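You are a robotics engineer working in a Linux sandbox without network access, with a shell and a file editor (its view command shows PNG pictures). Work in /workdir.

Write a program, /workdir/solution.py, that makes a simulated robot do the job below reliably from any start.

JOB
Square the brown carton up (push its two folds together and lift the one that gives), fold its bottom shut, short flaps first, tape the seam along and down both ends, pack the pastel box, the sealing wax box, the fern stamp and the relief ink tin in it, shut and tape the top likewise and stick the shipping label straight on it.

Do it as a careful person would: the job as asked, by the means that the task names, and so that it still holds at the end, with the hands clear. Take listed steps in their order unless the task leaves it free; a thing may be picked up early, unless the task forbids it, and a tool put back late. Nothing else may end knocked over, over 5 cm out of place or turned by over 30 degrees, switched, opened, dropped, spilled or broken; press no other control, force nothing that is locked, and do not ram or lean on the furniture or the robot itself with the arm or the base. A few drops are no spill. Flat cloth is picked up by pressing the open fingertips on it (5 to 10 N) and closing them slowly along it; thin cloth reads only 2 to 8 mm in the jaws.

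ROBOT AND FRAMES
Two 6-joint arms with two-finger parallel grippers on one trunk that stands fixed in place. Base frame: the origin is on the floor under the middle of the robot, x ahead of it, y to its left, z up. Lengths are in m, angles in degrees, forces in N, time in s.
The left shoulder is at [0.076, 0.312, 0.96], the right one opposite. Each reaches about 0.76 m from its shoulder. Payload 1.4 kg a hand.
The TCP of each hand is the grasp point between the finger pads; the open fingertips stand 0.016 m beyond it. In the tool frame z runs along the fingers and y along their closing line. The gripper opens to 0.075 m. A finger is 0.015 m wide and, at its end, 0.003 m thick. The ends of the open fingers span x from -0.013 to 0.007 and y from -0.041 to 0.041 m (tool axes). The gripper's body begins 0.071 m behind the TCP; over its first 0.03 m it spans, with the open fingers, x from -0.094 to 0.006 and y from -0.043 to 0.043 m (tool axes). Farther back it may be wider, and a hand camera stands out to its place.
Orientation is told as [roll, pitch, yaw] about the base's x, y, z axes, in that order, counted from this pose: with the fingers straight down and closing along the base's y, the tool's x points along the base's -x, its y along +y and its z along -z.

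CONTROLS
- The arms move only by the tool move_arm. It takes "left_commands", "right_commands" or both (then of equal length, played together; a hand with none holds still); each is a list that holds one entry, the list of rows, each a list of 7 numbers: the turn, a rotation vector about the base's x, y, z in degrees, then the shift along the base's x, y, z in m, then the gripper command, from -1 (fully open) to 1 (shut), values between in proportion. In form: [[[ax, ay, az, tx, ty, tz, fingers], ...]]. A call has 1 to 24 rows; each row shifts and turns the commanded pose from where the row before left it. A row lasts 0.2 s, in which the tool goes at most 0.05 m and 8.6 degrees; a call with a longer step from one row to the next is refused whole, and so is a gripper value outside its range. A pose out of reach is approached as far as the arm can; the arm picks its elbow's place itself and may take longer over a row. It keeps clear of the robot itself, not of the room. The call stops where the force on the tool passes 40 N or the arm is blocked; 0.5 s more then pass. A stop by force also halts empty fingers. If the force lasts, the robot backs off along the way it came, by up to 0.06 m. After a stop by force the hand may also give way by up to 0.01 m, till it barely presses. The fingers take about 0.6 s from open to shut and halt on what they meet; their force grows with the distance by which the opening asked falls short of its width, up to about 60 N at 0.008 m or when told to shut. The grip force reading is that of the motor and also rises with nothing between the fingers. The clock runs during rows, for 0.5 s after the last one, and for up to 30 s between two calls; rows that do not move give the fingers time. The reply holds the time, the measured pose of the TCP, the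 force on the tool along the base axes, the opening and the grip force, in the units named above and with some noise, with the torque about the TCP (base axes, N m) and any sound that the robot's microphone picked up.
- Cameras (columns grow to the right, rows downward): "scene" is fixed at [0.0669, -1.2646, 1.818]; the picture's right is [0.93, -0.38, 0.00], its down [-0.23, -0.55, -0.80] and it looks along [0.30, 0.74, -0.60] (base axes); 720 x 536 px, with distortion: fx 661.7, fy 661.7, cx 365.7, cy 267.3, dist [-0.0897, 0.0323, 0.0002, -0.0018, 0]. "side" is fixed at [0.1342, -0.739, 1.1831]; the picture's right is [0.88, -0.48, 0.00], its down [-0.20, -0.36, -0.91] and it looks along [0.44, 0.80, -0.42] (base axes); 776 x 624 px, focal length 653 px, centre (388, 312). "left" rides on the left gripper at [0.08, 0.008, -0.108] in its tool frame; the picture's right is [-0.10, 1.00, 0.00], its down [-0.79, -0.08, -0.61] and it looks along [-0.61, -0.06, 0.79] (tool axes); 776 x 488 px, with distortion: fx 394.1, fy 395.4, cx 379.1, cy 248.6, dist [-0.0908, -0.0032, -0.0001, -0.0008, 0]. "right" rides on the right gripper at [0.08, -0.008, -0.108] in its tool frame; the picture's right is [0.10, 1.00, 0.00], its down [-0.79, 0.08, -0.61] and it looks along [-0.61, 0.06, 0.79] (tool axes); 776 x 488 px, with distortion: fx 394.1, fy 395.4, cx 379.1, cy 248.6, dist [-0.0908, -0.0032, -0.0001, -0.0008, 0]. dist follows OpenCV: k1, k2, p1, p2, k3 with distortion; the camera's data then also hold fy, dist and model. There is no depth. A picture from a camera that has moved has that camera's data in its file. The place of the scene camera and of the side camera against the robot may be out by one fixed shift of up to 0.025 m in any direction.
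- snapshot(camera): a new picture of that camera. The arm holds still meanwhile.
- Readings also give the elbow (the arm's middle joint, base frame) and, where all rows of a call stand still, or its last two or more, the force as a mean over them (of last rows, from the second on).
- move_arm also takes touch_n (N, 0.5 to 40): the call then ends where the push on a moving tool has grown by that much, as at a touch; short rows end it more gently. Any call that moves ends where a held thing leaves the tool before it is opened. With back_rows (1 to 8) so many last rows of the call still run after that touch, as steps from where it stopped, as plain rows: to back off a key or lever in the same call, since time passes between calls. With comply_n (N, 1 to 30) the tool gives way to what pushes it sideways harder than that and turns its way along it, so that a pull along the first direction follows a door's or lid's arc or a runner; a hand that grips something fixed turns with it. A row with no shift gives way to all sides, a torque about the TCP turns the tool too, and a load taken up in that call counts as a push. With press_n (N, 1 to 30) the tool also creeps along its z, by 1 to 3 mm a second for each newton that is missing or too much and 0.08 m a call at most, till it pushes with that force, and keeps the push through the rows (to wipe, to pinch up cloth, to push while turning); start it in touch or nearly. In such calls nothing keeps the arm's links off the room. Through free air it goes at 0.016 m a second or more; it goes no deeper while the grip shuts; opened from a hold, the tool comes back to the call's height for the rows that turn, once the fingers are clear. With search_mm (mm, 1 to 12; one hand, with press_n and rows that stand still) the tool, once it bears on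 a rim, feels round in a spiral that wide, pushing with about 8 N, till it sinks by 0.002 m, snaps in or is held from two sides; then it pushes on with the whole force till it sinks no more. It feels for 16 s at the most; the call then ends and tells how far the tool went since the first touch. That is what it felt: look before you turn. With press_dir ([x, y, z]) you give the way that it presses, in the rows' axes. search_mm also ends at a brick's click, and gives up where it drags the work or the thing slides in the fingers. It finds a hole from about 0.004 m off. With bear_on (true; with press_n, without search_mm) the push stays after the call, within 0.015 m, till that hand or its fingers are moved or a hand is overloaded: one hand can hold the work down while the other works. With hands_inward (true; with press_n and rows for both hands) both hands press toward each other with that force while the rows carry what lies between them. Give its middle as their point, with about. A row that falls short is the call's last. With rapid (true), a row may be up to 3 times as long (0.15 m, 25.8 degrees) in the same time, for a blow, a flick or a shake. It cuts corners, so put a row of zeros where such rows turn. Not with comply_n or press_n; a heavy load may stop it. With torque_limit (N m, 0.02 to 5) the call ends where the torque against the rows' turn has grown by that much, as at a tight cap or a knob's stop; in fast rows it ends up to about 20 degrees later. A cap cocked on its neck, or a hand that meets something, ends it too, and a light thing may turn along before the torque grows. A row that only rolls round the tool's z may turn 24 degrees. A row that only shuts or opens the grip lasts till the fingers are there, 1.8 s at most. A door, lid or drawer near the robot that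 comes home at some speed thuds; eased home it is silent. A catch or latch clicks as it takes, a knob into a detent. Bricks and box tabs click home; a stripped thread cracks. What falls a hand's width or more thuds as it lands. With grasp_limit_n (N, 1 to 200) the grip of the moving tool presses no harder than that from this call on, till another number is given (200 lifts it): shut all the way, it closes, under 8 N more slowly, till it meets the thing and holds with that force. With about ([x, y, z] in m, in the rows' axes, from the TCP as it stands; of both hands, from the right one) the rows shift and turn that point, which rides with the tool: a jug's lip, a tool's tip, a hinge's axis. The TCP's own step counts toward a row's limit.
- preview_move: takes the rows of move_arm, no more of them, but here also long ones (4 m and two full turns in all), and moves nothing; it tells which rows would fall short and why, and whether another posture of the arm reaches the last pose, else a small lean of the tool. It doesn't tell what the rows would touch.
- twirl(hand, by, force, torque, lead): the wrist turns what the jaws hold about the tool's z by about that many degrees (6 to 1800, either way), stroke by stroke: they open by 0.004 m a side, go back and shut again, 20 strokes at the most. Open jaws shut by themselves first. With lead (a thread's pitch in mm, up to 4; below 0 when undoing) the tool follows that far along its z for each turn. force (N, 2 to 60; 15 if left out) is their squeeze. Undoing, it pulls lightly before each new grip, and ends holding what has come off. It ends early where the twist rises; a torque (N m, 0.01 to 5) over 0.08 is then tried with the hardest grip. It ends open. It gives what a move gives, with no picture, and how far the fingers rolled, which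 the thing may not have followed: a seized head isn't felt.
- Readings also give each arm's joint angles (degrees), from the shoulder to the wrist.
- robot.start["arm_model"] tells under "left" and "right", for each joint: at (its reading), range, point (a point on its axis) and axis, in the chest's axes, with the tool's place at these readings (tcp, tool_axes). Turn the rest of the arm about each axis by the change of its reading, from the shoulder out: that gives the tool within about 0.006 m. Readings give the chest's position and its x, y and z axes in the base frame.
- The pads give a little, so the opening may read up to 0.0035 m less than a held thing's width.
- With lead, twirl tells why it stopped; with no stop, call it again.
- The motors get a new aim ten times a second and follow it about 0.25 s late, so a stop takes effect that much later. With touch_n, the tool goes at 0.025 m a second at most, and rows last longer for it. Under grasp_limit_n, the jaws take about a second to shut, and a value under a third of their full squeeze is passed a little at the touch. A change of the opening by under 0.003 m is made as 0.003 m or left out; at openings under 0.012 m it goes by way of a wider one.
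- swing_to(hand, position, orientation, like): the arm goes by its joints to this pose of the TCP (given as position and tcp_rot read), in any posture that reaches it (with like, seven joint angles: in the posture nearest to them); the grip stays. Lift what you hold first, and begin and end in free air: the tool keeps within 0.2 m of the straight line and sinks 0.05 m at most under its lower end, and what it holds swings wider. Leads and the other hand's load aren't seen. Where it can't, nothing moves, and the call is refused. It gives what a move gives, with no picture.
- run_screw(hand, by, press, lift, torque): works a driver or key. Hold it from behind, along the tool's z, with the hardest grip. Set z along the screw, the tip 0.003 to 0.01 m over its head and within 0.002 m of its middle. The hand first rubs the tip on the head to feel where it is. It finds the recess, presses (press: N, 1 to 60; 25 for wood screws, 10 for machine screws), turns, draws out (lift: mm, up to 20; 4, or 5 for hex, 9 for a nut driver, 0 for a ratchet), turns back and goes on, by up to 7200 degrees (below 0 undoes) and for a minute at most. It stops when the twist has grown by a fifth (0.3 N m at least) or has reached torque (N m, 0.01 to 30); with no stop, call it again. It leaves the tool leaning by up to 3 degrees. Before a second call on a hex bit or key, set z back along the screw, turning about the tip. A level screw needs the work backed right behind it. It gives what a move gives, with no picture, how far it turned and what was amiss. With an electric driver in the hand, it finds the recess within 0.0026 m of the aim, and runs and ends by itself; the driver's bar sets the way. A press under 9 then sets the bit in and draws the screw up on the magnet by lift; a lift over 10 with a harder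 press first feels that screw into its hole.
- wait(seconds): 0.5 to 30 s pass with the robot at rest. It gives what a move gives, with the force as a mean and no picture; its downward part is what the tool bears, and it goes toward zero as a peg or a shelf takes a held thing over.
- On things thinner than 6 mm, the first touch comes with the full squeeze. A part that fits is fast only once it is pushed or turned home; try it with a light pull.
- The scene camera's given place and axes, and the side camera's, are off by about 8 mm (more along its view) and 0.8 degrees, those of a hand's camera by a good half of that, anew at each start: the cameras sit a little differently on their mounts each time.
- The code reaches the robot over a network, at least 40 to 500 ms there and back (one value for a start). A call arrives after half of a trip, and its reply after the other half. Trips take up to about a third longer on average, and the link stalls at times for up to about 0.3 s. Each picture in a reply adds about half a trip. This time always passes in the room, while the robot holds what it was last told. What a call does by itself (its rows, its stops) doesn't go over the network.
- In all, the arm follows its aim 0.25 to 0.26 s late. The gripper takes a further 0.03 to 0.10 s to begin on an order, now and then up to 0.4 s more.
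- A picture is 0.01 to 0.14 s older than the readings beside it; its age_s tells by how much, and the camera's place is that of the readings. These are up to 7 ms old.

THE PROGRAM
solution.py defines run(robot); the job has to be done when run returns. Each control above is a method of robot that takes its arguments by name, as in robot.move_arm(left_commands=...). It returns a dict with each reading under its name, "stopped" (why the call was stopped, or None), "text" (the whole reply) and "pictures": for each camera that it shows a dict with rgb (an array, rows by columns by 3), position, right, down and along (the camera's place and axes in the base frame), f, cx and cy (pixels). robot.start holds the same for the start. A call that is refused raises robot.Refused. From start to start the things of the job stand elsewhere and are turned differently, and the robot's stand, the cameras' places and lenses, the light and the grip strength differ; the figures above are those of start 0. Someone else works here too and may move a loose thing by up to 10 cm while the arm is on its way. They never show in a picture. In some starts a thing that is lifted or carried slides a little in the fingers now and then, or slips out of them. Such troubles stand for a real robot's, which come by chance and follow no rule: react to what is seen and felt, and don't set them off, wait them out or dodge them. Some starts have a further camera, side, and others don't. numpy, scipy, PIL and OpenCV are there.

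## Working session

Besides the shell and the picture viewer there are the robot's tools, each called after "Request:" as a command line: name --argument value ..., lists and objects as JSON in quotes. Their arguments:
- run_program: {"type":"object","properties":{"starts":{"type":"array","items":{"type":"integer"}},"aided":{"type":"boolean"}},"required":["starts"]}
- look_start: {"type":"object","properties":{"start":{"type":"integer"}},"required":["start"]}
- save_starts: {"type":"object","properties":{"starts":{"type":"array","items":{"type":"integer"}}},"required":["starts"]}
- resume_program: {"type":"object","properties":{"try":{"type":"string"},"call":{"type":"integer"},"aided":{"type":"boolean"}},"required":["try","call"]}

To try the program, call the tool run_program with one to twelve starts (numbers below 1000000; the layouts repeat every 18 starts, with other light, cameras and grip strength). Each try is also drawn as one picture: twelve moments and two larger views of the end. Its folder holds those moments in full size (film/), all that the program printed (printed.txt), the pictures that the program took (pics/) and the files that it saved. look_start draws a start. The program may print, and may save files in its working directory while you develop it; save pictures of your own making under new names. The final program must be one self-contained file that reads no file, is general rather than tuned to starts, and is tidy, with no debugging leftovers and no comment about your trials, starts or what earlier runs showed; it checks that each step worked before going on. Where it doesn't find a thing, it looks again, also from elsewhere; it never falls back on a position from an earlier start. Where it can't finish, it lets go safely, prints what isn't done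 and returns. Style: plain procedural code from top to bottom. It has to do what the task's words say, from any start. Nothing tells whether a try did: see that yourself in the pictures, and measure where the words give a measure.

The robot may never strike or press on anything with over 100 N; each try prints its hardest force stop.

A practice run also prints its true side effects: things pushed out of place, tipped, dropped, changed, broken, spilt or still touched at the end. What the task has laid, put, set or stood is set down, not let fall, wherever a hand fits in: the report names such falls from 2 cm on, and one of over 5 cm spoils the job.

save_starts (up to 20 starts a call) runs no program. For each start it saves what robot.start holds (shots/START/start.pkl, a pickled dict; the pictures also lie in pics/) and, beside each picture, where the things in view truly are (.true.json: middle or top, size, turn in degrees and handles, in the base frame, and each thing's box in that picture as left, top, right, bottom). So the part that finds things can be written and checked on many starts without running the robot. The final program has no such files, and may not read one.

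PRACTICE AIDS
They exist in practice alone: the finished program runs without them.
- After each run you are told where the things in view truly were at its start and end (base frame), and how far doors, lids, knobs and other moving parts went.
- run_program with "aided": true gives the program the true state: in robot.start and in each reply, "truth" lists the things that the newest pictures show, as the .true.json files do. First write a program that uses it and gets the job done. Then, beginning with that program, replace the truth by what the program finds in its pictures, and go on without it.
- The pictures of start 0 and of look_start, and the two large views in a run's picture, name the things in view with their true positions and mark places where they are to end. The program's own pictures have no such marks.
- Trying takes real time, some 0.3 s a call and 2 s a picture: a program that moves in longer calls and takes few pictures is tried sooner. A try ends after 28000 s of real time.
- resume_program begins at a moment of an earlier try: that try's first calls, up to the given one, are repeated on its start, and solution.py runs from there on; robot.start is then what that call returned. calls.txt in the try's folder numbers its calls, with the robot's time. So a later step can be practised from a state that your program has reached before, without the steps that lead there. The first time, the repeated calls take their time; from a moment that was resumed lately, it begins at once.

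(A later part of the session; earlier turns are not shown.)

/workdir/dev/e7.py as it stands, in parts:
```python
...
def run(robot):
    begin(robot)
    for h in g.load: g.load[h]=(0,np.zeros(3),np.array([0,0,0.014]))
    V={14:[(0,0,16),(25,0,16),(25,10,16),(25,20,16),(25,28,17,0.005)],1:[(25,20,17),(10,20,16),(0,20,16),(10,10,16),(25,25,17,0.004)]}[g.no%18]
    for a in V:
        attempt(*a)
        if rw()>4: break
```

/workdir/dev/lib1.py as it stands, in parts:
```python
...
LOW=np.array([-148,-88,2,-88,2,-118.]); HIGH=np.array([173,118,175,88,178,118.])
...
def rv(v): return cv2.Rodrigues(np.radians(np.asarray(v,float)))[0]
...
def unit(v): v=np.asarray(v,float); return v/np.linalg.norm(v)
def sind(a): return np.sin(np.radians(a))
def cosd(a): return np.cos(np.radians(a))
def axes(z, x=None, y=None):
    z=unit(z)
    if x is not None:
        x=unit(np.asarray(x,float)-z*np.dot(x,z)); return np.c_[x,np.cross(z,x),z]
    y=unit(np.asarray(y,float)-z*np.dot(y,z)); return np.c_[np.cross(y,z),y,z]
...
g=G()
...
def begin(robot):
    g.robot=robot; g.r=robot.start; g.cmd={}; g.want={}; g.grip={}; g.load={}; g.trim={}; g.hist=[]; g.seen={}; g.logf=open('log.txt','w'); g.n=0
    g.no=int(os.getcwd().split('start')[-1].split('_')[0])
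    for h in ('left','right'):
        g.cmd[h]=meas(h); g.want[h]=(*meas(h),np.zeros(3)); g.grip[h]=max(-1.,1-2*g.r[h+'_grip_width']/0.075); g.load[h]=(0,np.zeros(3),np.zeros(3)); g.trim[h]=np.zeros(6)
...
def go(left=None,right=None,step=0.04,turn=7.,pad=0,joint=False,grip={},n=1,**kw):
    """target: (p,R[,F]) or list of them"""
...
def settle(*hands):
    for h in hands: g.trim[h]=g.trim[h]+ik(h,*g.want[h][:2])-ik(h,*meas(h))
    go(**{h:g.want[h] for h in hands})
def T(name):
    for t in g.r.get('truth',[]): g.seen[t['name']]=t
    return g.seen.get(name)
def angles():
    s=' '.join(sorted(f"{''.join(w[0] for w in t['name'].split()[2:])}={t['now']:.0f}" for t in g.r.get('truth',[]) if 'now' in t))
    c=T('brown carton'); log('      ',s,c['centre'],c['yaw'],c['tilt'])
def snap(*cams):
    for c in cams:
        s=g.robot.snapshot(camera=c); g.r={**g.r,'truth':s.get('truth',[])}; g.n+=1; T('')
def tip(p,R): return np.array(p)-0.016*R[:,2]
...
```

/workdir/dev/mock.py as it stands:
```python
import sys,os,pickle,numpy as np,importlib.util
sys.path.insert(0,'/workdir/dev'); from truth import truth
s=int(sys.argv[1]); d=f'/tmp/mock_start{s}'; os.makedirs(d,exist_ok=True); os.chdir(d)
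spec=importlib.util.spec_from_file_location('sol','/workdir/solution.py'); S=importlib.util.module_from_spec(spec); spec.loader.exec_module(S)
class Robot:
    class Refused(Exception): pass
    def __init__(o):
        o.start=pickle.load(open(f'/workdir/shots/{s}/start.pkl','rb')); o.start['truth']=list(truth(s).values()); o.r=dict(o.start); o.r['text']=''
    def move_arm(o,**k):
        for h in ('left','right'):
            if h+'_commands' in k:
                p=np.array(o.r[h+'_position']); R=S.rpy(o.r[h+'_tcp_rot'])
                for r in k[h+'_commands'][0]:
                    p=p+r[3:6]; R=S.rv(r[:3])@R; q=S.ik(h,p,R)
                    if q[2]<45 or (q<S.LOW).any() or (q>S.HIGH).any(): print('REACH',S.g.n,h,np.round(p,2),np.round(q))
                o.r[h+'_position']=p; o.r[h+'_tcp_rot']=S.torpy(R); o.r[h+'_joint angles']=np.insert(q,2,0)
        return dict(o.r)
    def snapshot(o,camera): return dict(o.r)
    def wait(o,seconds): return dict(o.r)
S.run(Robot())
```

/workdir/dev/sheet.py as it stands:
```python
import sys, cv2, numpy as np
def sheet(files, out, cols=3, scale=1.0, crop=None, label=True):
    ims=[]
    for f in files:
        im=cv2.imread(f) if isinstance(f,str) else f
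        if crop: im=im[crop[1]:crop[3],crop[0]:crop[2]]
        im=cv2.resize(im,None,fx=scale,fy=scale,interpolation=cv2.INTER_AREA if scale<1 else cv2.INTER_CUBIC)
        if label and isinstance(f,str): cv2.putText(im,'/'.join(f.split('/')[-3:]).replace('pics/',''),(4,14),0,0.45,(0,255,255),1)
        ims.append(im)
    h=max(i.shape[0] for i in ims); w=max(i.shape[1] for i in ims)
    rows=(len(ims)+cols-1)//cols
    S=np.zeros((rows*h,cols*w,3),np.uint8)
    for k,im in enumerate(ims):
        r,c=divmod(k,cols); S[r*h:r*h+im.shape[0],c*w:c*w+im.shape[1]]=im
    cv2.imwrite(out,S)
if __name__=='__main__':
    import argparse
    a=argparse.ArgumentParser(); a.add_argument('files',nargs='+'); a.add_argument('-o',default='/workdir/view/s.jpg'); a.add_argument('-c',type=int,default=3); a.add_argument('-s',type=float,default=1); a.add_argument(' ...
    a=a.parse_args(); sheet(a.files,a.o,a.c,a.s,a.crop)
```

View /workdir/view/layouts.jpg

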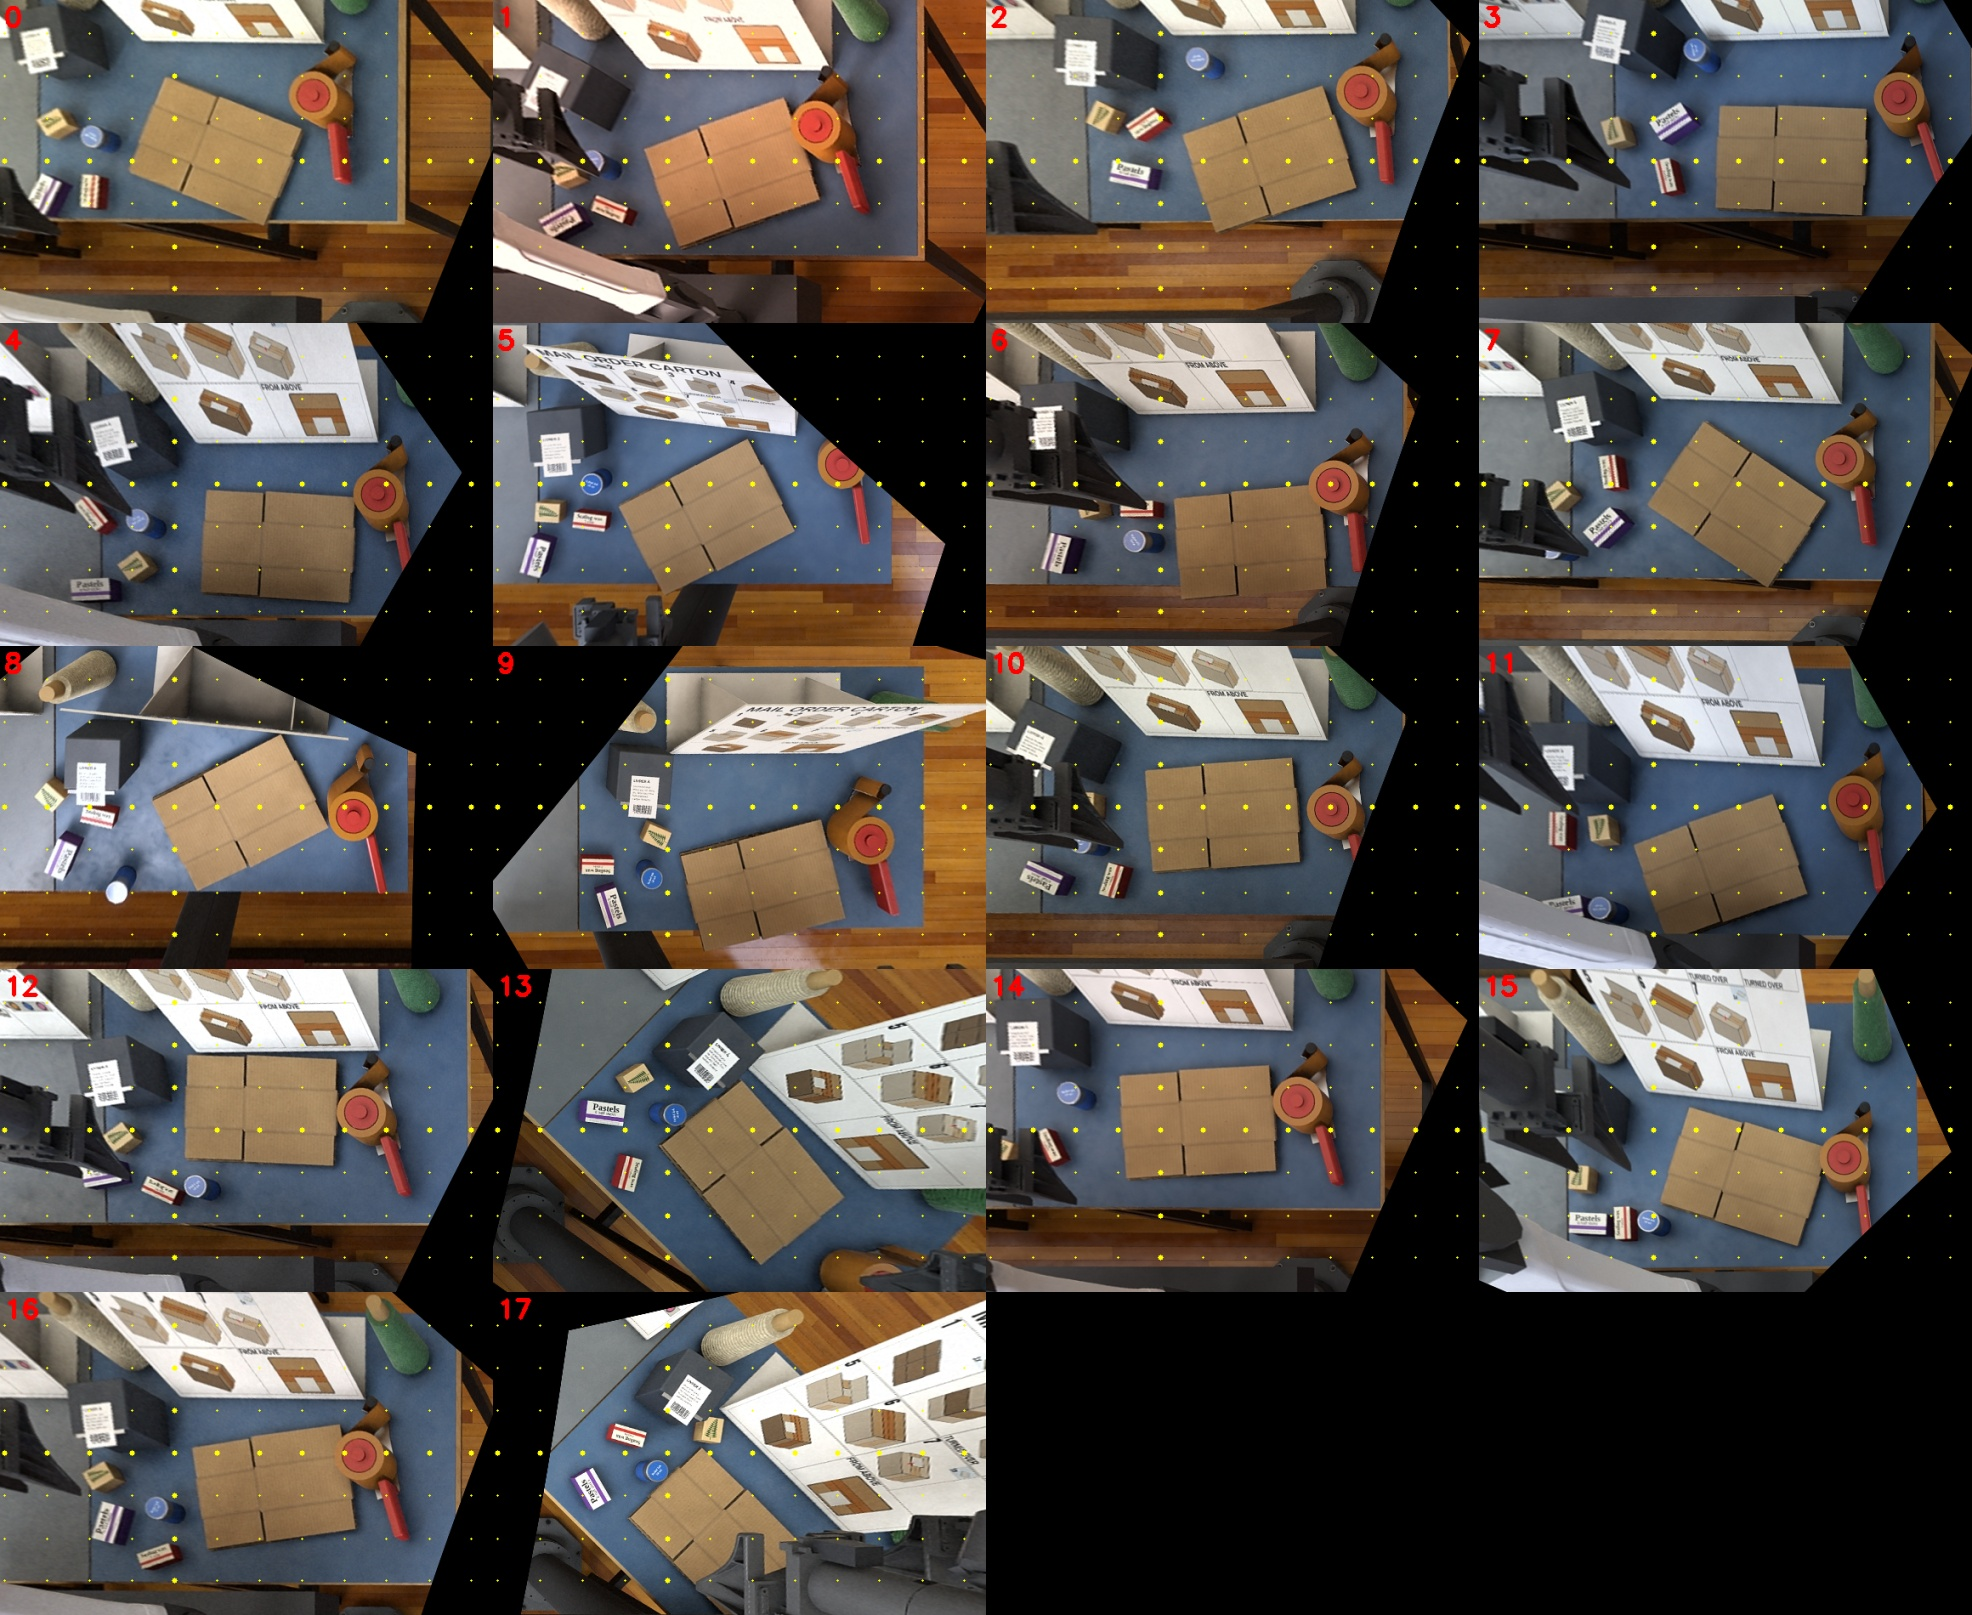

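```bash
cd /workdir; sed -i "s/^def rw().*/def rw(): return max([t['now'] for t in [T('brown carton right wall'),T('brown carton left wall')] if t]+[0]) if 0 else [t for t in g.r['truth'] if t['name'] in ('brown carton right wall','brown carton left wall')][0]['now']/; s/V={14:/V={5:/; s/,1:\[(25,20/,23:[(25,20/; s/\[g.no%18\]/[g.no]/" dev/e7.py; cat dev/lib1.py dev/e7.py > solution.py; for s in 5; do python3 dev/mock.py $s | head -8; grep -E 'TRY|tool' /tmp/mock_start$s/log.txt | tr '\n' ' '; done
```

```text
TRY 0 0 16 0   tool left 0   tool right 0 TRY 25 0 16 0   tool left 0   tool right 0 TRY 25 10 16 0   tool left 0   tool right 0 TRY 25 20 16 0   tool left 0   tool right 6 TRY 25 28 17 0.005   tool left 0   tool right 12 
```

Request:
run_program --starts '[5,23]' --aided true

```text
start 5: the program ran to its end; ended at 87 s after 60 calls; force stops 4, the hardest at 43 N; side effects: none; picture: runs/008_start5/film.png
truly, at the start (base frame, m): brown carton middle [0.385, -0.046, 0.722], turned -63.0 degrees; pastel box middle [0.332, 0.282, 0.731], turned 164.0 degrees; brown carton inside top [0.346, -0.067, 0.793], turned -63.0 degrees; sealing wax box middle [0.413, 0.158, 0.73], turned -97.0 degrees; fern stamp middle [0.436, 0.252, 0.732], turned 176.0 degrees; relief ink tin middle [0.506, 0.143, 0.737], turned -107.0 degrees; shipping label middle [0.585, 0.188, 0.795], turned -85.0 degrees; brown carton left bottom flap middle [0.296, -0.053, 0.728], turned to 0.0 degrees (shut 90.0, open 0.0); brown carton front bottom flap middle [0.308, -0.086, 0.722], turned to 0.0 degrees (shut 90.0, open 0.0); brown carton left wall middle [0.369, -0.015, 0.728], turned to 2.0 degrees (shut 90.0, open 0.0); brown carton back bottom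 flap middle [0.373, -0.21, 0.731], turned to 0.0 degrees (shut 90.0, open 0.0); brown carton back wall middle [0.449, -0.17, 0.731], turned to 178.0 degrees (shut 90.0, open 0.0); brown carton left top flap middle [0.442, 0.023, 0.728], turned to 0.0 degrees (shut 90.0, open 0.0); brown carton front top flap middle [0.462, -0.007, 0.722], turned to 0.0 degrees (shut 90.0, open 0.0); brown carton right bottom flap middle [0.392, -0.239, 0.724], turned to -0.0 degrees (shut 90.0, open 0.0); brown carton right wall middle [0.466, -0.202, 0.724], turned to 2.0 degrees (shut 90.0, open 0.0)
truly, at the end (base frame, m): brown carton middle [0.342, 0.017, 0.722], turned -62.0 degrees; pastel box middle [0.332, 0.282, 0.731], turned 164.0 degrees; brown carton inside top [0.303, -0.004, 0.793], turned -62.0 degrees; sealing wax box middle [0.399, 0.203, 0.73], turned -101.0 degrees; fern stamp middle [0.438, 0.262, 0.732], turned 168.0 degrees; relief ink tin middle [0.506, 0.143, 0.737], turned -107.0 degrees; shipping label middle [0.585, 0.188, 0.795], turned -85.0 degrees; brown carton left wall middle [0.326, 0.048, 0.728], turned to 2.0 degrees (shut 90.0, open 0.0); brown carton right wall middle [0.425, -0.138, 0.724], turned to 2.0 degrees (shut 90.0, open 0.0); brown carton left top flap middle [0.398, 0.087, 0.728], turned to 0.0 degrees (shut 90.0, open 0.0); brown carton left bottom flap middle [0.253, 0.009, 0.728], turned to 0.0 degrees (shut 90.0, open 0.0); brown carton right bottom flap middle [0.352, -0.177, 0.724], turned to -0.1 degrees (shut 90.0, open 0.0); brown carton right top flap middle [0.497, -0.099, 0.724], turned to -0.1 degrees (shut 90.0, open 0.0); brown carton back wall middle [0.408, -0.107, 0.731], turned to 178.0 degrees (shut 90.0,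 open 0.0); brown carton front top flap middle [0.418, 0.057, 0.722], turned to 0.2 degrees (shut 90.0, open 0.0); brown carton front bottom flap middle [0.266, -0.024, 0.722], turned to 0.2 degrees (shut 90.0, open 0.0)
truly, parts that move: brown carton left bottom flap turns from 90 (shut) to 0 (open) degrees: 0 at the start, 0 to 0 on the way, 0 at the end; brown carton front bottom flap turns from 90 (shut) to 0 (open) degrees: 0 at the start, 0 to 0.2 on the way, 0.2 at the end; brown carton left wall turns from 90 (shut) to 0 (open) degrees: 2 at the start, 2 to 2 on the way, 2 at the end; brown carton back bottom flap turns from 90 (shut) to 0 (open) degrees: 0 at the start, 0 to 0.1 on the way, 0.1 at the end; brown carton back wall turns from 90 (shut) to 0 (open) degrees: 178 at the start, 178 to 178 on the way, 178 at the end; brown carton left top flap turns from 90 (shut) to 0 (open) degrees: 0 at the start, 0 to 0 on the way, 0 at the end; brown carton front top flap turns from 90 (shut) to 0 (open) degrees: 0 at the start, 0 to 0.2 on the way, 0.2 at the end; brown carton right bottom flap turns from 90 (shut) to 0 (open) degrees: -0 at the start, -0.1 to -0 on the way, -0.1 at the end

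start 23: the program ran to its end; ended at 79 s after 54 calls; force stops 6, the hardest at 44 N; side effects: none; picture: runs/008_start23/film.png
truly, at the start (base frame, m): brown carton middle [0.385, -0.046, 0.722], turned -63.0 degrees; pastel box middle [0.332, 0.282, 0.731], turned 164.0 degrees; brown carton inside top [0.346, -0.067, 0.793], turned -63.0 degrees; sealing wax box middle [0.414, 0.158, 0.73], turned -97.0 degrees; fern stamp middle [0.436, 0.252, 0.732], turned 176.0 degrees; relief ink tin middle [0.506, 0.142, 0.737], turned -107.0 degrees; shipping label middle [0.585, 0.188, 0.795], turned -85.0 degrees; brown carton left bottom flap middle [0.296, -0.053, 0.728], turned to 0.0 degrees (shut 90.0, open 0.0); brown carton front bottom flap middle [0.308, -0.086, 0.722], turned to 0.0 degrees (shut 90.0, open 0.0); brown carton left wall middle [0.369, -0.015, 0.728], turned to 2.0 degrees (shut 90.0, open 0.0); brown carton back bottom flap middle [0.373, -0.21, 0.731], turned to 0.0 degrees (shut 90.0, open 0.0); brown carton back wall middle [0.449, -0.171, 0.731], turned to 178.0 degrees (shut 90.0, open 0.0); brown carton right bottom flap middle [0.392, -0.24, 0.724], turned to -0.0 degrees (shut 90.0, open 0.0); brown carton left top flap middle [0.442, 0.023, 0.728], turned to 0.0 degrees (shut 90.0, open 0.0); brown carton front top flap middle [0.462, -0.007, 0.722], turned to 0.0 degrees (shut 90.0, open 0.0); brown carton right wall middle [0.465, -0.202, 0.724], turned to 2.0 degrees (shut 90.0, open 0.0)
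truly, at the end (base frame, m): brown carton middle [0.352, 0.01, 0.722], turned -64.0 degrees; pastel box middle [0.332, 0.282, 0.731], turned 164.0 degrees; brown carton inside top [0.311, -0.009, 0.793], turned -64.0 degrees; sealing wax box middle [0.4, 0.193, 0.73], turned -96.0 degrees; fern stamp middle [0.436, 0.255, 0.732], turned 173.0 degrees; relief ink tin middle [0.506, 0.142, 0.737], turned -107.0 degrees; shipping label middle [0.585, 0.188, 0.795], turned -85.0 degrees; brown carton left wall middle [0.336, 0.042, 0.728], turned to 2.0 degrees (shut 90.0, open 0.0); brown carton left top flap middle [0.411, 0.078, 0.728], turned to -0.0 degrees (shut 90.0, open 0.0); brown carton left bottom flap middle [0.262, 0.006, 0.728], turned to 0.0 degrees (shut 90.0, open 0.0); brown carton right wall middle [0.428, -0.147, 0.724], turned to 2.0 degrees (shut 90.0, open 0.0); brown carton right bottom flap middle [0.353, -0.183, 0.724], turned to 0.0 degrees (shut 90.0, open 0.0); brown carton front top flap middle [0.429, 0.048, 0.722], turned to 0.2 degrees (shut 90.0, open 0.0); brown carton front bottom flap middle [0.274, -0.027, 0.722], turned to 0.2 degrees (shut 90.0, open 0.0); brown carton right top flap middle [0.502, -0.112, 0.724], turned to 0.0 degrees (shut 90.0, open 0.0); brown carton back wall middle [0.412, -0.116, 0.731], turned to 178.0 degrees (shut 90.0, open 0.0)
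truly, parts that move: brown carton left bottom flap turns from 90 (shut) to 0 (open) degrees: 0 at the start, 0 to 0 on the way, 0 at the end; brown carton front bottom flap turns from 90 (shut) to 0 (open) degrees: 0 at the start, 0 to 0.2 on the way, 0.2 at the end; brown carton left wall turns from 90 (shut) to 0 (open) degrees: 2 at the start, 2 to 2 on the way, 2 at the end; brown carton back bottom flap turns from 90 (shut) to 0 (open) degrees: 0 at the start, 0 to 0 on the way, 0 at the end; brown carton back wall turns from 90 (shut) to 0 (open) degrees: 178 at the start, 178 to 178 on the way, 178 at the end; brown carton right bottom flap turns from 90 (shut) to 0 (open) degrees: -0 at the start, -0 to -0 on the way, 0 at the end; brown carton left top flap turns from 90 (shut) to 0 (open) degrees: 0 at the start, 0 to 0 on the way, -0 at the end; brown carton front top flap turns from 90 (shut) to 0 (open) degrees: 0 at the start, 0 to 0.2 on the way, 0.2 at the end
```

```bash
cd /workdir; cat > dev/lg2 <<'E'
#!/bin/bash
# very compact log
sed -E 's/ q=\[[^]]*\]//; s/  */ /g; s/\[ /[/g; s/[lrfb][bt]f=-*0 //g; s/\. / /g; s/\.\]/]/g; s/ w=0.0 / /; s/ w=0.0$//; s/0\.([0-9]{3})/\1/g; s/STOP stopped in row/STOP/; s/bw=178 lw=2 //' "$1" | grep -v -E '^ TEXT \[.stops so far: [0-9]+(, the hardest at [0-9]+ N)?.\]' | cut -c1-${2:-110}
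E
chmod +x dev/lg2; dev/lg2 runs/008_start5/log.txt | grep -v TEXT | head -75; ls runs/008_start5/pics/*.png | wc -l
```

```text
TRY 0 0 16 0
 tool left 0
 tool right 0
 #1 l p=[332 0.06 761] e=[3 -3 5] [-0.8 -0.3 -0.2] F=[1 0 1]
 #1 r p=[507 -278 763] e=[3 3 7] [0.2 -0.8 -0.2] F=[4 1 0]
 #2 l p=[328 064 735] e=[-1 1 5] [0.4 0.1 0 ] F=[0 0 10]
 #2 r p=[502 -278 735] e=[-2 2 5] [0.1 0.3 0.1] F=[3 1 7]
 #3 l p=[329 061 736] e=[-13 24 6] [4 3.4 -0.2] F=[-5 9 9]
 #4 l p=[329 062 735] e=[-14 25 5] [4.7 3.5 -0.3] F=[-1 4 13]
 #5 r p=[0.5 -0.27 735] e=[6 -11 6] [-1 -0.9 -0.5] F=[8 -5 4]
 rw=2 [385, -046, 722] -63.0 0
 #6 l p=[331 059 736] e=[-12 22 6] [4.3 3 -0 ] F=[-7 15 13]
 #6 r p=[488 -241 735] e=[-5 18 6] [3.7 1.2 -0.3] F=[8 -11 3]
 rw=2 [375, -031, 722] -61.0 0
 #7 r p=[487 -242 737] e=[-7 18 -4] [3.5 1.4 -0.4] F=[8 -11 -1]
 rw=2 [374, -031, 722] -62.0 0
 #8 r p=[483 -244 739] e=[-10 16 -14] [3.3 2.4 -0.5] F=[8 -11 -2]
 rw=2 [373, -032, 723] -62.0 0
 #9 r p=[481 -245 753] e=[-13 15 -15] [3.3 2.9 -0.5] F=[8 -12 -1]
 rw=2 [372, -032, 727] -63.0 3
 #10 l p=[329 061 736] e=[-14 25 6] [5 3.3 -0.3] F=[-2 5 9]
 #10 r p=[494 -259 739] e=[0 1 5] [0.4 -0.2 -0.3] F=[4 0 -1]
 rw=2 [372, -032, 722] -63.0 0
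 #11 l p=[0.33 063 781] e=[-2 4 -9] [1.6 0 0 ] F=[-0 0 -2]
 #11 r p=[502 -284 778] e=[-5 3 -10] [0.4 1.1 -0.2] F=[2 0 -1]
 rw=2 [372, -032, 722] -63.0 0
TRY 25 0 16 0
 tool left 0
 tool right 0
 #13 l p=[317 081 759] e=[4 -2 5] [0.4 -0.7 0.4] F=[0 -1 3]
 #13 r p=[496 -267 766] e=[5 -1 10] [0.6 -1.2 0.2] F=[2 0 3]
 #14 l p=[308 087 733] e=[-5 4 4] [0.8 1.3 0.3] F=[-2 3 12]
 #14 r p=[491 -268 734] e=[-0 -1 4] [0.5 -0.2 0.2] F=[-6 -1 6]
 #15 l p=[309 083 734] e=[-18 26 5] [3.2 5.1 0.8] F=[-7 18 25]
 #16 l p=[308 085 733] e=[-19 28 4] [4 5.3 0.7] F=[-6 14 29]
 #17 r p=[489 -0.26 735] e=[8 -14 6] [-1.8 -1 -0.2] F=[7 -5 4]
 rw=2 [372, -032, 722] -63.0 0
 #18 l p=[304 086 737] e=[-23 29 9] [4.2 6.7 0.1] F=[1 0 0] STOP 8 (left hand): the force on the tool passed i
 #18 r p=[482 -234 736] e=[1 12 8] [2 -0.2 0.6] F=[2 -2 2] STOP 8 (left hand): the force on the tool passed it
 rw=2 [365, -017, 722] -62.0 0
 #19 l p=[304 084 735] e=[-22 27 6] [4.1 6 -0.1] F=[0 1 2] STOP 4 (left hand): the force on the tool passed it
 #19 r p=[484 -234 736] e=[3 12 3] [2.4 -0.7 -0.5] F=[3 -1 0] STOP 4 (left hand): the force on the tool passed
 rw=2 [365, -017, 722] -62.0 0
 #20 l p=[321 074 783] e=[5 -5 -5] [-0.8 -1.7 0.2] F=[0 0 -3]
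 #20 r p=[485 -264 776] e=[-9 9 -12] [1.5 2.1 -0.4] F=[4 1 -3]
 rw=2 [365, -017, 722] -62.0 0
TRY 25 10 16 0
 tool left 0
 tool right 0
 #22 l p=[319 088 759] e=[14 -9 5] [-1.4 -2.9 0.8] F=[-1 0 3]
 #22 r p=[487 -245 759] e=[-2 7 4] [0.8 0.6 -0.2] F=[2 2 2]
 #23 l p=[309 094 734] e=[5 -4 5] [-0.1 -1.2 0.6] F=[-2 1 2] STOP 3 (left hand): the force on the tool passed 
 #23 r p=[485 -245 736] e=[-5 7 7] [0.6 1.1 0.1] F=[-1 0 1] STOP 3 (left hand): the force on the tool passed i
 #24 l p=[309 0.09 734] e=[-9 19 5] [2.1 2.7 0.8] F=[-7 15 19] w=0005
 #25 l p=[308 092 733] e=[-10 21 4] [2.8 2.9 0.8] F=[-4 12 26]
 #26 r p=[483 -0.24 735] e=[4 -8 5] [0.1 -0.5 -0.6] F=[-3 -4 5]
 rw=2 [365, -017, 722] -62.0 0
 #27 l p=[0.31 0.09 734] e=[-8 19 5] [2.3 2.6 0.9] F=[-9 22 26]
 #27 r p=[475 -216 735] e=[-4 15 5] [2.6 0.9 -0.2] F=[11 -10 4]
 rw=2 [358, -006, 722] -62.0 0
 #28 r p=[474 -215 737] e=[-5 16 -6] [2.7 1.2 -0.2] F=[4 -13 0]
 rw=2 [357, -006, 722] -62.0 0
 #29 r p=[474 -216 742] e=[-5 16 -12] [2.7 1.3 -0.2] F=[10 -11 -2]
 rw=2 [357, -006, 723] -62.0 1
 #30 r p=[471 -217 756] e=[-8 15 -14] [2.6 1.8 -0.3] F=[6 -12 -1]
 rw=2 [356, -006, 727] -62.0 3
 #31 l p=[309 091 733] e=[-9 20 5] [2.9 3 0.8] F=[-4 12 22] w=0003
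 #31 r p=[479 -229 739] e=[0 2 4] [0.5 -0.4 -0.1] F=[-7 -0 2]
 rw=2 [357, -008, 722] -62.0 0
 #32 l p=[302 097 782] e=[-4 3 -6] [0.9 0.6 0.5] F=[1 0 -3]
 #32 r p=[489 -254 778] e=[-4 4 -12] [0.5 1 -0.2] F=[4 0 -2]
 rw=2 [357, -008, 722] -62.0 0
TRY 25 20 16 0
 tool left 0
 tool right 0
9
```

```bash
cd /workdir; for s in 5 23; do dev/lg2 runs/008_start$s/log.txt 90| grep -v -E 'TEXT|tool' | awk '/TRY/{n=0;print} {n++} n>=11&&n<=19' | tail -n +$([ $s = 5 ] && echo 31 || echo 1); done
```

```text
 #39 r p=[471 -0.21 735] e=[-1 15 7] [3.3 1 -1 ] F=[8 -12 5]
 rw=2 [352, 001, 722] -62.0 0
 #40 r p=[469 -0.21 737] e=[-3 15 -3] [3.2 1.2 -1 ] F=[12 -12 -1]
 rw=2 [351, 001, 722] -63.0 0
 #41 r p=[468 -211 738] e=[-4 14 -14] [3.1 1.4 -1 ] F=[10 -12 -2]
 rw=2 [0.35, 001, 722] -63.0 0
 #42 r p=[466 -211 751] e=[-6 14 -17] [3 2 -1] F=[7 -12 -1]
 rw=2 [349, 002, 726] -63.0 2
 #43 l p=[301 101 739] e=[-9 20 11] [1.9 3.3 0.9] F=[0 0 -0]
TRY 25 28 17 005
 #53 r p=[444 -213 736] e=[-17 7 -2] [1.3 4.1 -0.1] F=[10 -1 -3]
 rw=2 [339, 015, 722] -63.0 0
 #54 l p=[294 111 741] e=[-10 21 12] [2.1 3.4 1.3] F=[-7 10 6]
 #54 r p=[441 -207 737] e=[-20 13 -2] [1.8 5.1 -0.5] F=[6 -11 -1]
 rw=2 [339, 016, 722] -63.0 0
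 #55 r p=[439 -207 744] e=[-22 12 -6] [1.8 5.3 -0.5] F=[7 -13 -2]
 rw=2 [339, 017, 724] -63.0 1
 #56 r p=[439 -207 755] e=[-22 13 -7] [1.8 5.5 -0.5] F=[8 -12 -2]
 rw=2 [338, 017, 727] -64.0 3
TRY 25 20 17 0
 #6 r p=[486 -246 737] e=[-9 19 8] [2.5 1.9 0.6] F=[-0 -2 2] STOP 8 (left hand): the force
 rw=2 [371, -024, 722] -63.0 0
 #7 l p=[317 078 735] e=[-23 35 7] [5.6 6.5 0.4] F=[2 2 3] w=0002 STOP 4 (left hand): the 
 #7 r p=[486 -248 737] e=[-9 18 3] [2.5 2.1 0.2] F=[-0 -1 3] STOP 4 (left hand): the force
 rw=2 [371, -025, 722] -63.0 0
 #8 l p=[334 062 779] e=[6 -3 -9] [-0.5 -1.5 0.4] F=[2 0 -2]
 #8 r p=[501 -284 777] e=[-7 8 -12] [1.3 2 -0.1] F=[-5 1 -2]
 rw=2 [371, -025, 722] -63.0 0
TRY 10 20 16 0
 #15 r p=[484 -238 739] e=[2 6 10] [1.7 -0.4 0.3] F=[-1 -0 1] STOP 3 (right hand): the for
 rw=2 [363, -009, 722] -63.0 0
 #16 l p=[0.32 0.08 735] e=[-7 20 5] [4.1 1.8 0.1] F=[-2 7 17] w=0004
 #16 r p=[483 -0.24 736] e=[1 4 3] [0.9 0 -0.4] F=[3 0 1]
 rw=2 [366, -015, 722] -64.0 0
 #17 l p=[321 079 781] e=[5 -3 -9] [-0.4 -1.3 0.6] F=[0 1 -3]
 #17 r p=[489 -266 774] e=[-6 5 -14] [0.6 1.5 -0.3] F=[2 0 -1]
 rw=2 [368, -018, 722] -64.0 0
TRY 0 20 16 0
 #24 r p=[474 -231 735] e=[-1 8 7] [1.5 0.7 -0.5] F=[11 -13 6]
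 rw=2 [366, -013, 722] -63.0 0
 #25 r p=[474 -231 737] e=[-2 8 -3] [1.4 0.7 -0.5] F=[13 -14 -0]
 rw=2 [365, -013, 722] -63.0 0
 #26 r p=[473 -231 738] e=[-3 7 -14] [1.4 0.9 -0.5] F=[5 -14 -2]
 rw=2 [365, -013, 722] -64.0 0
 #27 r p=[0.47 -232 0.75 ] e=[-5 6 -18] [1.1 1.5 -0.5] F=[6 -14 -1]
 rw=2 [364, -013, 725] -64.0 2
 #28 l p=[322 082 735] e=[-5 16 5] [3.3 1.2 -0.2] F=[-3 6 11]
TRY 10 10 16 0
 #36 r p=[0.47 -218 735] e=[-2 13 6] [2.5 0.9 -0.6] F=[4 -12 7]
 rw=2 [0.36, -005, 722] -64.0 0
 #37 r p=[469 -218 737] e=[-2 13 -4] [2.5 1 -0.6] F=[3 -13 1]
 rw=2 [0.36, -004, 722] -64.0 0
 #38 r p=[468 -218 738] e=[-4 13 -15] [2.5 1.3 -0.6] F=[8 -13 -2]
 rw=2 [359, -004, 722] -64.0 0
 #39 r p=[465 -0.22 0.75 ] e=[-7 12 -19] [2.3 2 -0.6] F=[6 -13 -1]
 rw=2 [358, -005, 726] -64.0 2
 #40 l p=[316 0.09 735] e=[-7 17 5] [3.5 2 0.3] F=[-3 8 16] w=0004
TRY 25 25 17 004
 #50 r p=[458 -223 738] e=[-9 6 0] [1.7 2.3 -0.3] F=[6 -2 -2]
 rw=2 [354, 007, 722] -65.0 0
 #51 l p=[0.3 107 734] e=[-16 24 6] [2.5 4.2 1.3] F=[-0 2 4] w=0002 STOP 5 (left hand): th
 #51 r p=[458 -225 736] e=[-8 3 -2] [0.7 1.9 -0.3] F=[-1 -1 1] w=0002 STOP 5 (left hand): 
 rw=2 [354, 007, 722] -65.0 0
 #52 l p=[295 111 734] e=[-21 27 6] [3.3 5.4 1.2] F=[1 2 2] w=0002 STOP 4 (left hand): the
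 #52 r p=[0.46 -0.22 737] e=[-7 8 -5] [1.3 1.5 0.2] F=[0 0 -0] STOP 4 (left hand): the for
 rw=2 [352, 0.01, 722] -64.0 0
 #53 l p=[308 105 782] e=[4 -1 -7] [-0.2 -1 0.5] F=[-1 -0 -2]
```

```bash
cd /workdir; cat > dev/e8.py <<'E'
def okq(q): return min((q-LOW).min(),(HIGH-q).min(),q[2]-46)
def carton():
    c=T('brown carton'); a=np.radians(c['yaw']); u=np.array([np.cos(a),np.sin(a),0]); v=np.cross(Z,u); o=np.array(c['centre']); o[2]=0.72
    return o-0.105*u,o+0.105*u,u,v
def rw(): return [t for t in g.r['truth'] if t['name'] in ('brown carton right wall','brown carton left wall')][0]['now']
def arc(B,u,th,r=0.14): return B+r*cosd(th)*u+(0.0035+r*sind(th))*Z
def run(robot):
    begin(robot)
    for h in g.load: g.load[h]=(0,np.zeros(3),np.array([0,0,0.014]))
    A,B,u,v=carton(); xs,N={5:(0.185,14),23:(0.12,16)}[g.no]
    RR=rv(u*10)@axes(-Z*cosd(25)-u*sind(25),y=-u)
    RL=rv(v*-12)@rv(u*8)@axes(-Z,y=-u)
    pl=tip(A+xs*u-(0.122 if xs>0.14 else 0.118)*v+0.007*Z,RL)+0.003*RL[:,0]; pr=tip(B+0.158*u,RR)
    go(left=[(pl+0.10*Z,RL),(pl+0.025*Z,RL)],right=[(pr+0.10*Z,RR),(pr+0.02*Z,RR)],grip={'left':1,'right':1})
    settle('left','right')
    go(left=(pl-0.004*Z,RL,-N*Z),right=(pr-0.004*Z,RR),step=0.005); angles(); snap('left','scene')
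    go(right=(tip(B+0.135*u,RR),RR,-4*u),step=0.006); angles()
    for th in (6,12,18,24):
        go(right=(tip(arc(B,u,th,0.135)-0.009*Z,RR),RR,-5*u+2*Z),step=0.004); angles()
    snap('left','right','scene')
    p=g.want['right'][0]
    go(right=(p+0.04*u-0.01*Z,RR),step=0.01); angles()
    go(left=(pl+0.12*Z-0.03*v,RL),step=0.02); angles(); snap('scene')
    A,B,u,v=carton(); th0=rw()
    RL=axes(-Z*cosd(25)+u*sind(25),y=-u); pl=tip(A-0.012*u,RL)
    go(left=[(pl+0.10*Z,RL),(pl+0.02*Z,RL)]); go(left=(pl-0.006*Z,RL,-7*Z),step=0.008)
    go(right=(tip(arc(B,u,th0)+0.015*u-0.011*Z,RR),RR),step=0.015)
    go(right=(tip(arc(B,u,th0)-0.015*u-0.011*Z,RR),RR,-5*u),step=0.008); angles()
    A,B,u,v=carton()
    for th in (0,5,10,18,30,45,60,75,90,100,110):
        if th<th0: continue
        f=15 if rw()<14 else 8 if rw()<25 else 3
        P=arc(B,u,th); d=unit(A-P)
        go(right=(tip(P-0.015*Z,RR),RR,f*d),step=0.006); angles()
        if th>=18 and rw()<5: return
        if th in (45,110): snap('right','scene')
    snap('side','left','scene')
    go(right=(g.want['right'][0]+0.12*u,RR),step=0.015); angles()
    g.r=g.robot.wait(seconds=3); angles()
    go(left=(pl+0.03*Z-0.04*u,RL)); angles(); snap('scene','side')
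E
cat dev/lib1.py dev/e8.py > solution.py; for s in 5; do python3 dev/mock.py $s | head -8; done
```

```text
(no output)
```

Request:
run_program --starts '[5,23]' --aided true

```text
start 5: the program ran to its end; ended at 29 s after 23 calls; force stops 2, the hardest at 40 N; side effects: order carton is still touched; order carton right is still touched; picture: runs/009_start5/film.png
truly, at the start (base frame, m): brown carton middle [0.385, -0.046, 0.722], turned -63.0 degrees; pastel box middle [0.332, 0.282, 0.731], turned 164.0 degrees; brown carton inside top [0.346, -0.067, 0.793], turned -63.0 degrees; sealing wax box middle [0.413, 0.158, 0.73], turned -97.0 degrees; fern stamp middle [0.436, 0.252, 0.732], turned 176.0 degrees; relief ink tin middle [0.506, 0.143, 0.737], turned -107.0 degrees; shipping label middle [0.585, 0.188, 0.795], turned -85.0 degrees; brown carton left bottom flap middle [0.296, -0.053, 0.728], turned to 0.0 degrees (shut 90.0, open 0.0); brown carton front bottom flap middle [0.308, -0.086, 0.722], turned to 0.0 degrees (shut 90.0, open 0.0); brown carton left wall middle [0.369, -0.015, 0.728], turned to 2.0 degrees (shut 90.0, open 0.0); brown carton back bottom flap middle [0.373, -0.21, 0.731], turned to 0.0 degrees (shut 90.0, open 0.0); brown carton back wall middle [0.449, -0.17, 0.731], turned to 178.0 degrees (shut 90.0, open 0.0); brown carton left top flap middle [0.442, 0.023, 0.728], turned to 0.0 degrees (shut 90.0, open 0.0); brown carton front top flap middle [0.462, -0.007, 0.722], turned to 0.0 degrees (shut 90.0, open 0.0); brown carton right bottom flap middle [0.392, -0.239, 0.724], turned to -0.0 degrees (shut 90.0, open 0.0); brown carton right wall middle [0.466, -0.202, 0.724], turned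 to 2.0 degrees (shut 90.0, open 0.0)
truly, at the end (base frame, m): pastel box middle [0.332, 0.282, 0.731], turned 164.0 degrees; brown carton inside top [0.315, -0.043, 0.795], turned -63.0 degrees; sealing wax box middle [0.413, 0.16, 0.73], turned -97.0 degrees; fern stamp middle [0.436, 0.252, 0.732], turned 176.0 degrees; relief ink tin middle [0.506, 0.143, 0.737], turned -107.0 degrees; shipping label middle [0.585, 0.188, 0.795], turned -85.0 degrees; brown carton left wall middle [0.34, 0.007, 0.729], turned to 2.0 degrees (shut 90.0, open 0.0); brown carton right wall middle [0.435, -0.18, 0.729], turned to 2.0 degrees (shut 90.0, open 0.0); brown carton left top flap middle [0.413, 0.045, 0.729], turned to 0.0 degrees (shut 90.0, open 0.0); brown carton right top flap middle [0.509, -0.142, 0.729], turned to 0.1 degrees (shut 90.0, open 0.0); brown carton back wall middle [0.419, -0.148, 0.735], turned to 178.0 degrees (shut 90.0, open 0.0); brown carton right bottom flap middle [0.362, -0.217, 0.729], turned to -0.1 degrees (shut 90.0, open 0.0); brown carton left bottom flap middle [0.266, -0.03, 0.73], turned to -1.2 degrees (shut 90.0, open 0.0); brown carton front top flap middle [0.432, 0.015, 0.724], turned to 0.2 degrees (shut 90.0, open 0.0); brown carton back top flap middle [0.496, -0.109, 0.735], turned to 0.0 degrees (shut 90.0, open 0.0); brown carton back bottom flap middle [0.342, -0.188, 0.735], turned to 0.5 degrees (shut 90.0, open 0.0)
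truly, parts that move: brown carton left bottom flap turns from 90 (shut) to 0 (open) degrees: 0 at the start, -1.3 to 0 on the way, -1.2 at the end; brown carton front bottom flap turns from 90 (shut) to 0 (open) degrees: 0 at the start, 0 to 1.8 on the way, 1.3 at the end; brown carton left wall turns from 90 (shut) to 0 (open) degrees: 2 at the start, 2 to 2 on the way, 2 at the end; brown carton back bottom flap turns from 90 (shut) to 0 (open) degrees: 0 at the start, 0 to 2.6 on the way, 0.5 at the end; brown carton back wall turns from 90 (shut) to 0 (open) degrees: 178 at the start, 178 to 178 on the way, 178 at the end; brown carton left top flap turns from 90 (shut) to 0 (open) degrees: 0 at the start, 0 to 0 on the way, 0 at the end; brown carton front top flap turns from 90 (shut) to 0 (open) degrees: 0 at the start, 0 to 0.2 on the way, 0.2 at the end; brown carton right bottom flap turns from 90 (shut) to 0 (open) degrees: -0 at the start, -1.9 to -0 on the way, -0.1 at the end

start 23: the program ran to its end; ended at 30 s after 23 calls; force stops 0; side effects: none; picture: runs/009_start23/film.png
truly, at the start (base frame, m): brown carton middle [0.385, -0.046, 0.722], turned -63.0 degrees; pastel box middle [0.332, 0.282, 0.731], turned 164.0 degrees; brown carton inside top [0.346, -0.067, 0.793], turned -63.0 degrees; sealing wax box middle [0.414, 0.158, 0.73], turned -97.0 degrees; fern stamp middle [0.436, 0.252, 0.732], turned 176.0 degrees; relief ink tin middle [0.506, 0.142, 0.737], turned -107.0 degrees; shipping label middle [0.585, 0.188, 0.795], turned -85.0 degrees; brown carton left bottom flap middle [0.296, -0.053, 0.728], turned to 0.0 degrees (shut 90.0, open 0.0); brown carton front bottom flap middle [0.308, -0.086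, 0.722], turned to 0.0 degrees (shut 90.0, open 0.0); brown carton left wall middle [0.369, -0.015, 0.728], turned to 2.0 degrees (shut 90.0, open 0.0); brown carton back bottom flap middle [0.373, -0.21, 0.731], turned to 0.0 degrees (shut 90.0, open 0.0); brown carton back wall middle [0.449, -0.171, 0.731], turned to 178.0 degrees (shut 90.0, open 0.0); brown carton right bottom flap middle [0.392, -0.24, 0.724], turned to -0.0 degrees (shut 90.0, open 0.0); brown carton left top flap middle [0.442, 0.023, 0.728], turned to 0.0 degrees (shut 90.0, open 0.0); brown carton front top flap middle [0.462, -0.007, 0.722], turned to 0.0 degrees (shut 90.0, open 0.0); brown carton right wall middle [0.465, -0.202, 0.724], turned to 2.0 degrees (shut 90.0, open 0.0)
truly, at the end (base frame, m): brown carton middle [0.331, 0.089, 0.722], turned -71.0 degrees; pastel box middle [0.326, 0.287, 0.731], turned 165.0 degrees; brown carton inside top [0.289, 0.075, 0.793], turned -71.0 degrees; sealing wax box middle [0.381, 0.258, 0.73], turned -105.0 degrees; fern stamp middle [0.443, 0.286, 0.732], turned 132.0 degrees; relief ink tin middle [0.506, 0.142, 0.737], turned -107.0 degrees; shipping label middle [0.585, 0.188, 0.795], turned -85.0 degrees; brown carton left wall middle [0.32, 0.122, 0.728], turned to 2.0 degrees (shut 90.0, open 0.0); brown carton right wall middle [0.388, -0.077, 0.724], turned to 2.0 degrees (shut 90.0, open 0.0); brown carton front bottom flap middle [0.25, 0.061, 0.722], turned to 0.0 degrees (shut 90.0, open 0.0); brown carton left bottom flap middle [0.242, 0.095, 0.728], turned to 0.0 degrees (shut 90.0, open 0.0); brown carton right bottom flap middle [0.31, -0.103, 0.724], turned to 0.1 degrees (shut 90.0, open 0.0); brown carton back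 wall middle [0.377, -0.043, 0.731], turned to 178.0 degrees (shut 90.0, open 0.0); brown carton front top flap middle [0.413, 0.117, 0.722], turned to 0.0 degrees (shut 90.0, open 0.0); brown carton left top flap middle [0.398, 0.149, 0.728], turned to 0.0 degrees (shut 90.0, open 0.0); brown carton right top flap middle [0.466, -0.05, 0.724], turned to -0.1 degrees (shut 90.0, open 0.0)
truly, parts that move: brown carton left bottom flap turns from 90 (shut) to 0 (open) degrees: 0 at the start, 0 to 0 on the way, 0 at the end; brown carton front bottom flap turns from 90 (shut) to 0 (open) degrees: 0 at the start, 0 to 0 on the way, 0 at the end; brown carton left wall turns from 90 (shut) to 0 (open) degrees: 2 at the start, 2 to 2 on the way, 2 at the end; brown carton back bottom flap turns from 90 (shut) to 0 (open) degrees: 0 at the start, 0 to 0 on the way, 0 at the end; brown carton back wall turns from 90 (shut) to 0 (open) degrees: 178 at the start, 178 to 178 on the way, 178 at the end; brown carton right bottom flap turns from 90 (shut) to 0 (open) degrees: -0 at the start, -0 to 0.1 on the way, 0.1 at the end; brown carton left top flap turns from 90 (shut) to 0 (open) degrees: 0 at the start, 0 to 0 on the way, 0 at the end; brown carton front top flap turns from 90 (shut) to 0 (open) degrees: 0 at the start, 0 to 0 on the way, 0 at the end
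```

```bash
cd /workdir; for s in 5 23; do dev/lg2 runs/009_start$s/log.txt 120| head -16; done; python3 dev/sheet.py runs/009_start5/pics/00[45]*.png runs/009_start5/pics/01[1-3]*.png runs/009_start23/pics/00[45]*.png -c 3 -s 0.75 -o view/b.jpg; ls runs/009_start5/pics/*.png
```

```text
 #1 l p=[306 -177 779] e=[-0 -5 12] [-1.2 0.1 -0.5] F=[-1 3 2]
 #1 r p=[509 -288 764] e=[4 -0 10] [-0.6 -0.6 0.2] F=[-1 0 1]
 #2 l p=[307 -171 766] e=[0 1 -1] [0.2 -0.1 0 ] F=[1 -0 2]
 #2 r p=[502 -287 751] e=[-3 0 -3] [-0.2 0.4 0.1] F=[3 0 1]
 #3 l p=[303 -163 746] e=[-4 9 8] [2.1 0.8 -0.1] F=[-1 1 22]
 #3 r p=[504 -288 736] e=[-1 -0 6] [-0.2 -0.1 0.1] F=[-0 0 4]
 bbf=2 bw=178 fbf=2 lbf=-1 rbf=-2 rw=2 [385, -046, 0.73] -63.0 5
 #6 r p=[494 -268 737] e=[-1 -1 3] [1.9 0.3 -0.7] F=[6 -5 5]
 bbf=2 bw=178 fbf=2 lbf=-1 lw=2 rbf=-2 rw=2 [385, -046, 0.73] -63.0 5
 #7 r p=[493 -267 738] e=[-1 -1 -5] [1.9 0.2 -0.8] F=[1 -4 0]
 bbf=2 bw=178 fbf=2 lbf=-1 lw=2 rbf=-2 rw=2 [385, -046, 0.73] -63.0 5
 #8 r p=[494 -264 742] e=[1 -0 -15] [1.9 -0.1 -0.6] F=[8 -4 -2]
 bbf=2 bw=178 fbf=2 lbf=-1 lw=2 rbf=-2 rw=2 [385, -046, 0.73] -63.0 5
 #9 r p=[493 -261 755] e=[2 0 -16] [1.9 -0.2 -0.3] F=[11 -6 -4]
 bbf=2 bw=178 fbf=2 lbf=-1 lw=2 rbf=-2 rw=2 [385, -046, 0.73] -63.0 5
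 #10 r p=[492 -258 767] e=[3 -1 -17] [1.9 -0.4 0.1] F=[8 -5 -2]
 #1 l p=[281 -116 775] e=[1 -3 8] [-0.6 0.1 -0.3] F=[0 0 2]
 #1 r p=[509 -288 764] e=[4 -0 9] [-0.9 -0.9 -0 ] F=[-3 1 1]
 #2 l p=[0.28 -113 769] e=[-1 -0 2] [-0.3 -0 -0.2] F=[-2 4 1]
 #2 r p=[504 -286 751] e=[-1 1 -3] [0.3 0.3 -0 ] F=[3 0 1]
 TEXT ["left hand out of reach, approached as far as the arm can: row 1 (row 1: the arm would meet the robot's body; sho
 #3 l p=[0.28 -112 769] e=[-0 0 31] [-0.3 -0.2 -0.1] F=[-1 0 1]
 #3 r p=[504 -286 0.75 ] e=[-1 2 19] [0.3 0.3 -0 ] F=[1 0 1]
 rw=2 [385, -046, 722] -63.0 0
 #6 r p=[472 -252 739] e=[-23 15 5] [3.2 5.7 0.2] F=[8 -2 -3]
 rw=2 [374, -018, 722] -65.0 0
 #7 r p=[471 -245 752] e=[-23 21 10] [4.9 6 -0.3] F=[2 -1 -3]
 rw=2 [373, -014, 722] -65.0 0
 #8 r p=[471 -242 768] e=[-22 22 11] [4.8 5.8 -0.4] F=[3 -1 -1]
 rw=2 [373, -014, 722] -65.0 0
 #9 r p=[471 -0.24 782] e=[-21 21 11] [4.8 5.8 -0.4] F=[8 -2 -3]
 rw=2 [373, -014, 722] -65.0 0
runs/009_start5/pics/000_left.png
runs/009_start5/pics/000_right.png
runs/009_start5/pics/000_scene.png
runs/009_start5/pics/000_side.png
runs/009_start5/pics/005_left.png
runs/009_start5/pics/006_scene.png
runs/009_start5/pics/013_left.png
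runs/009_start5/pics/014_right.png
runs/009_start5/pics/015_scene.png
runs/009_start5/pics/018_scene.png
```

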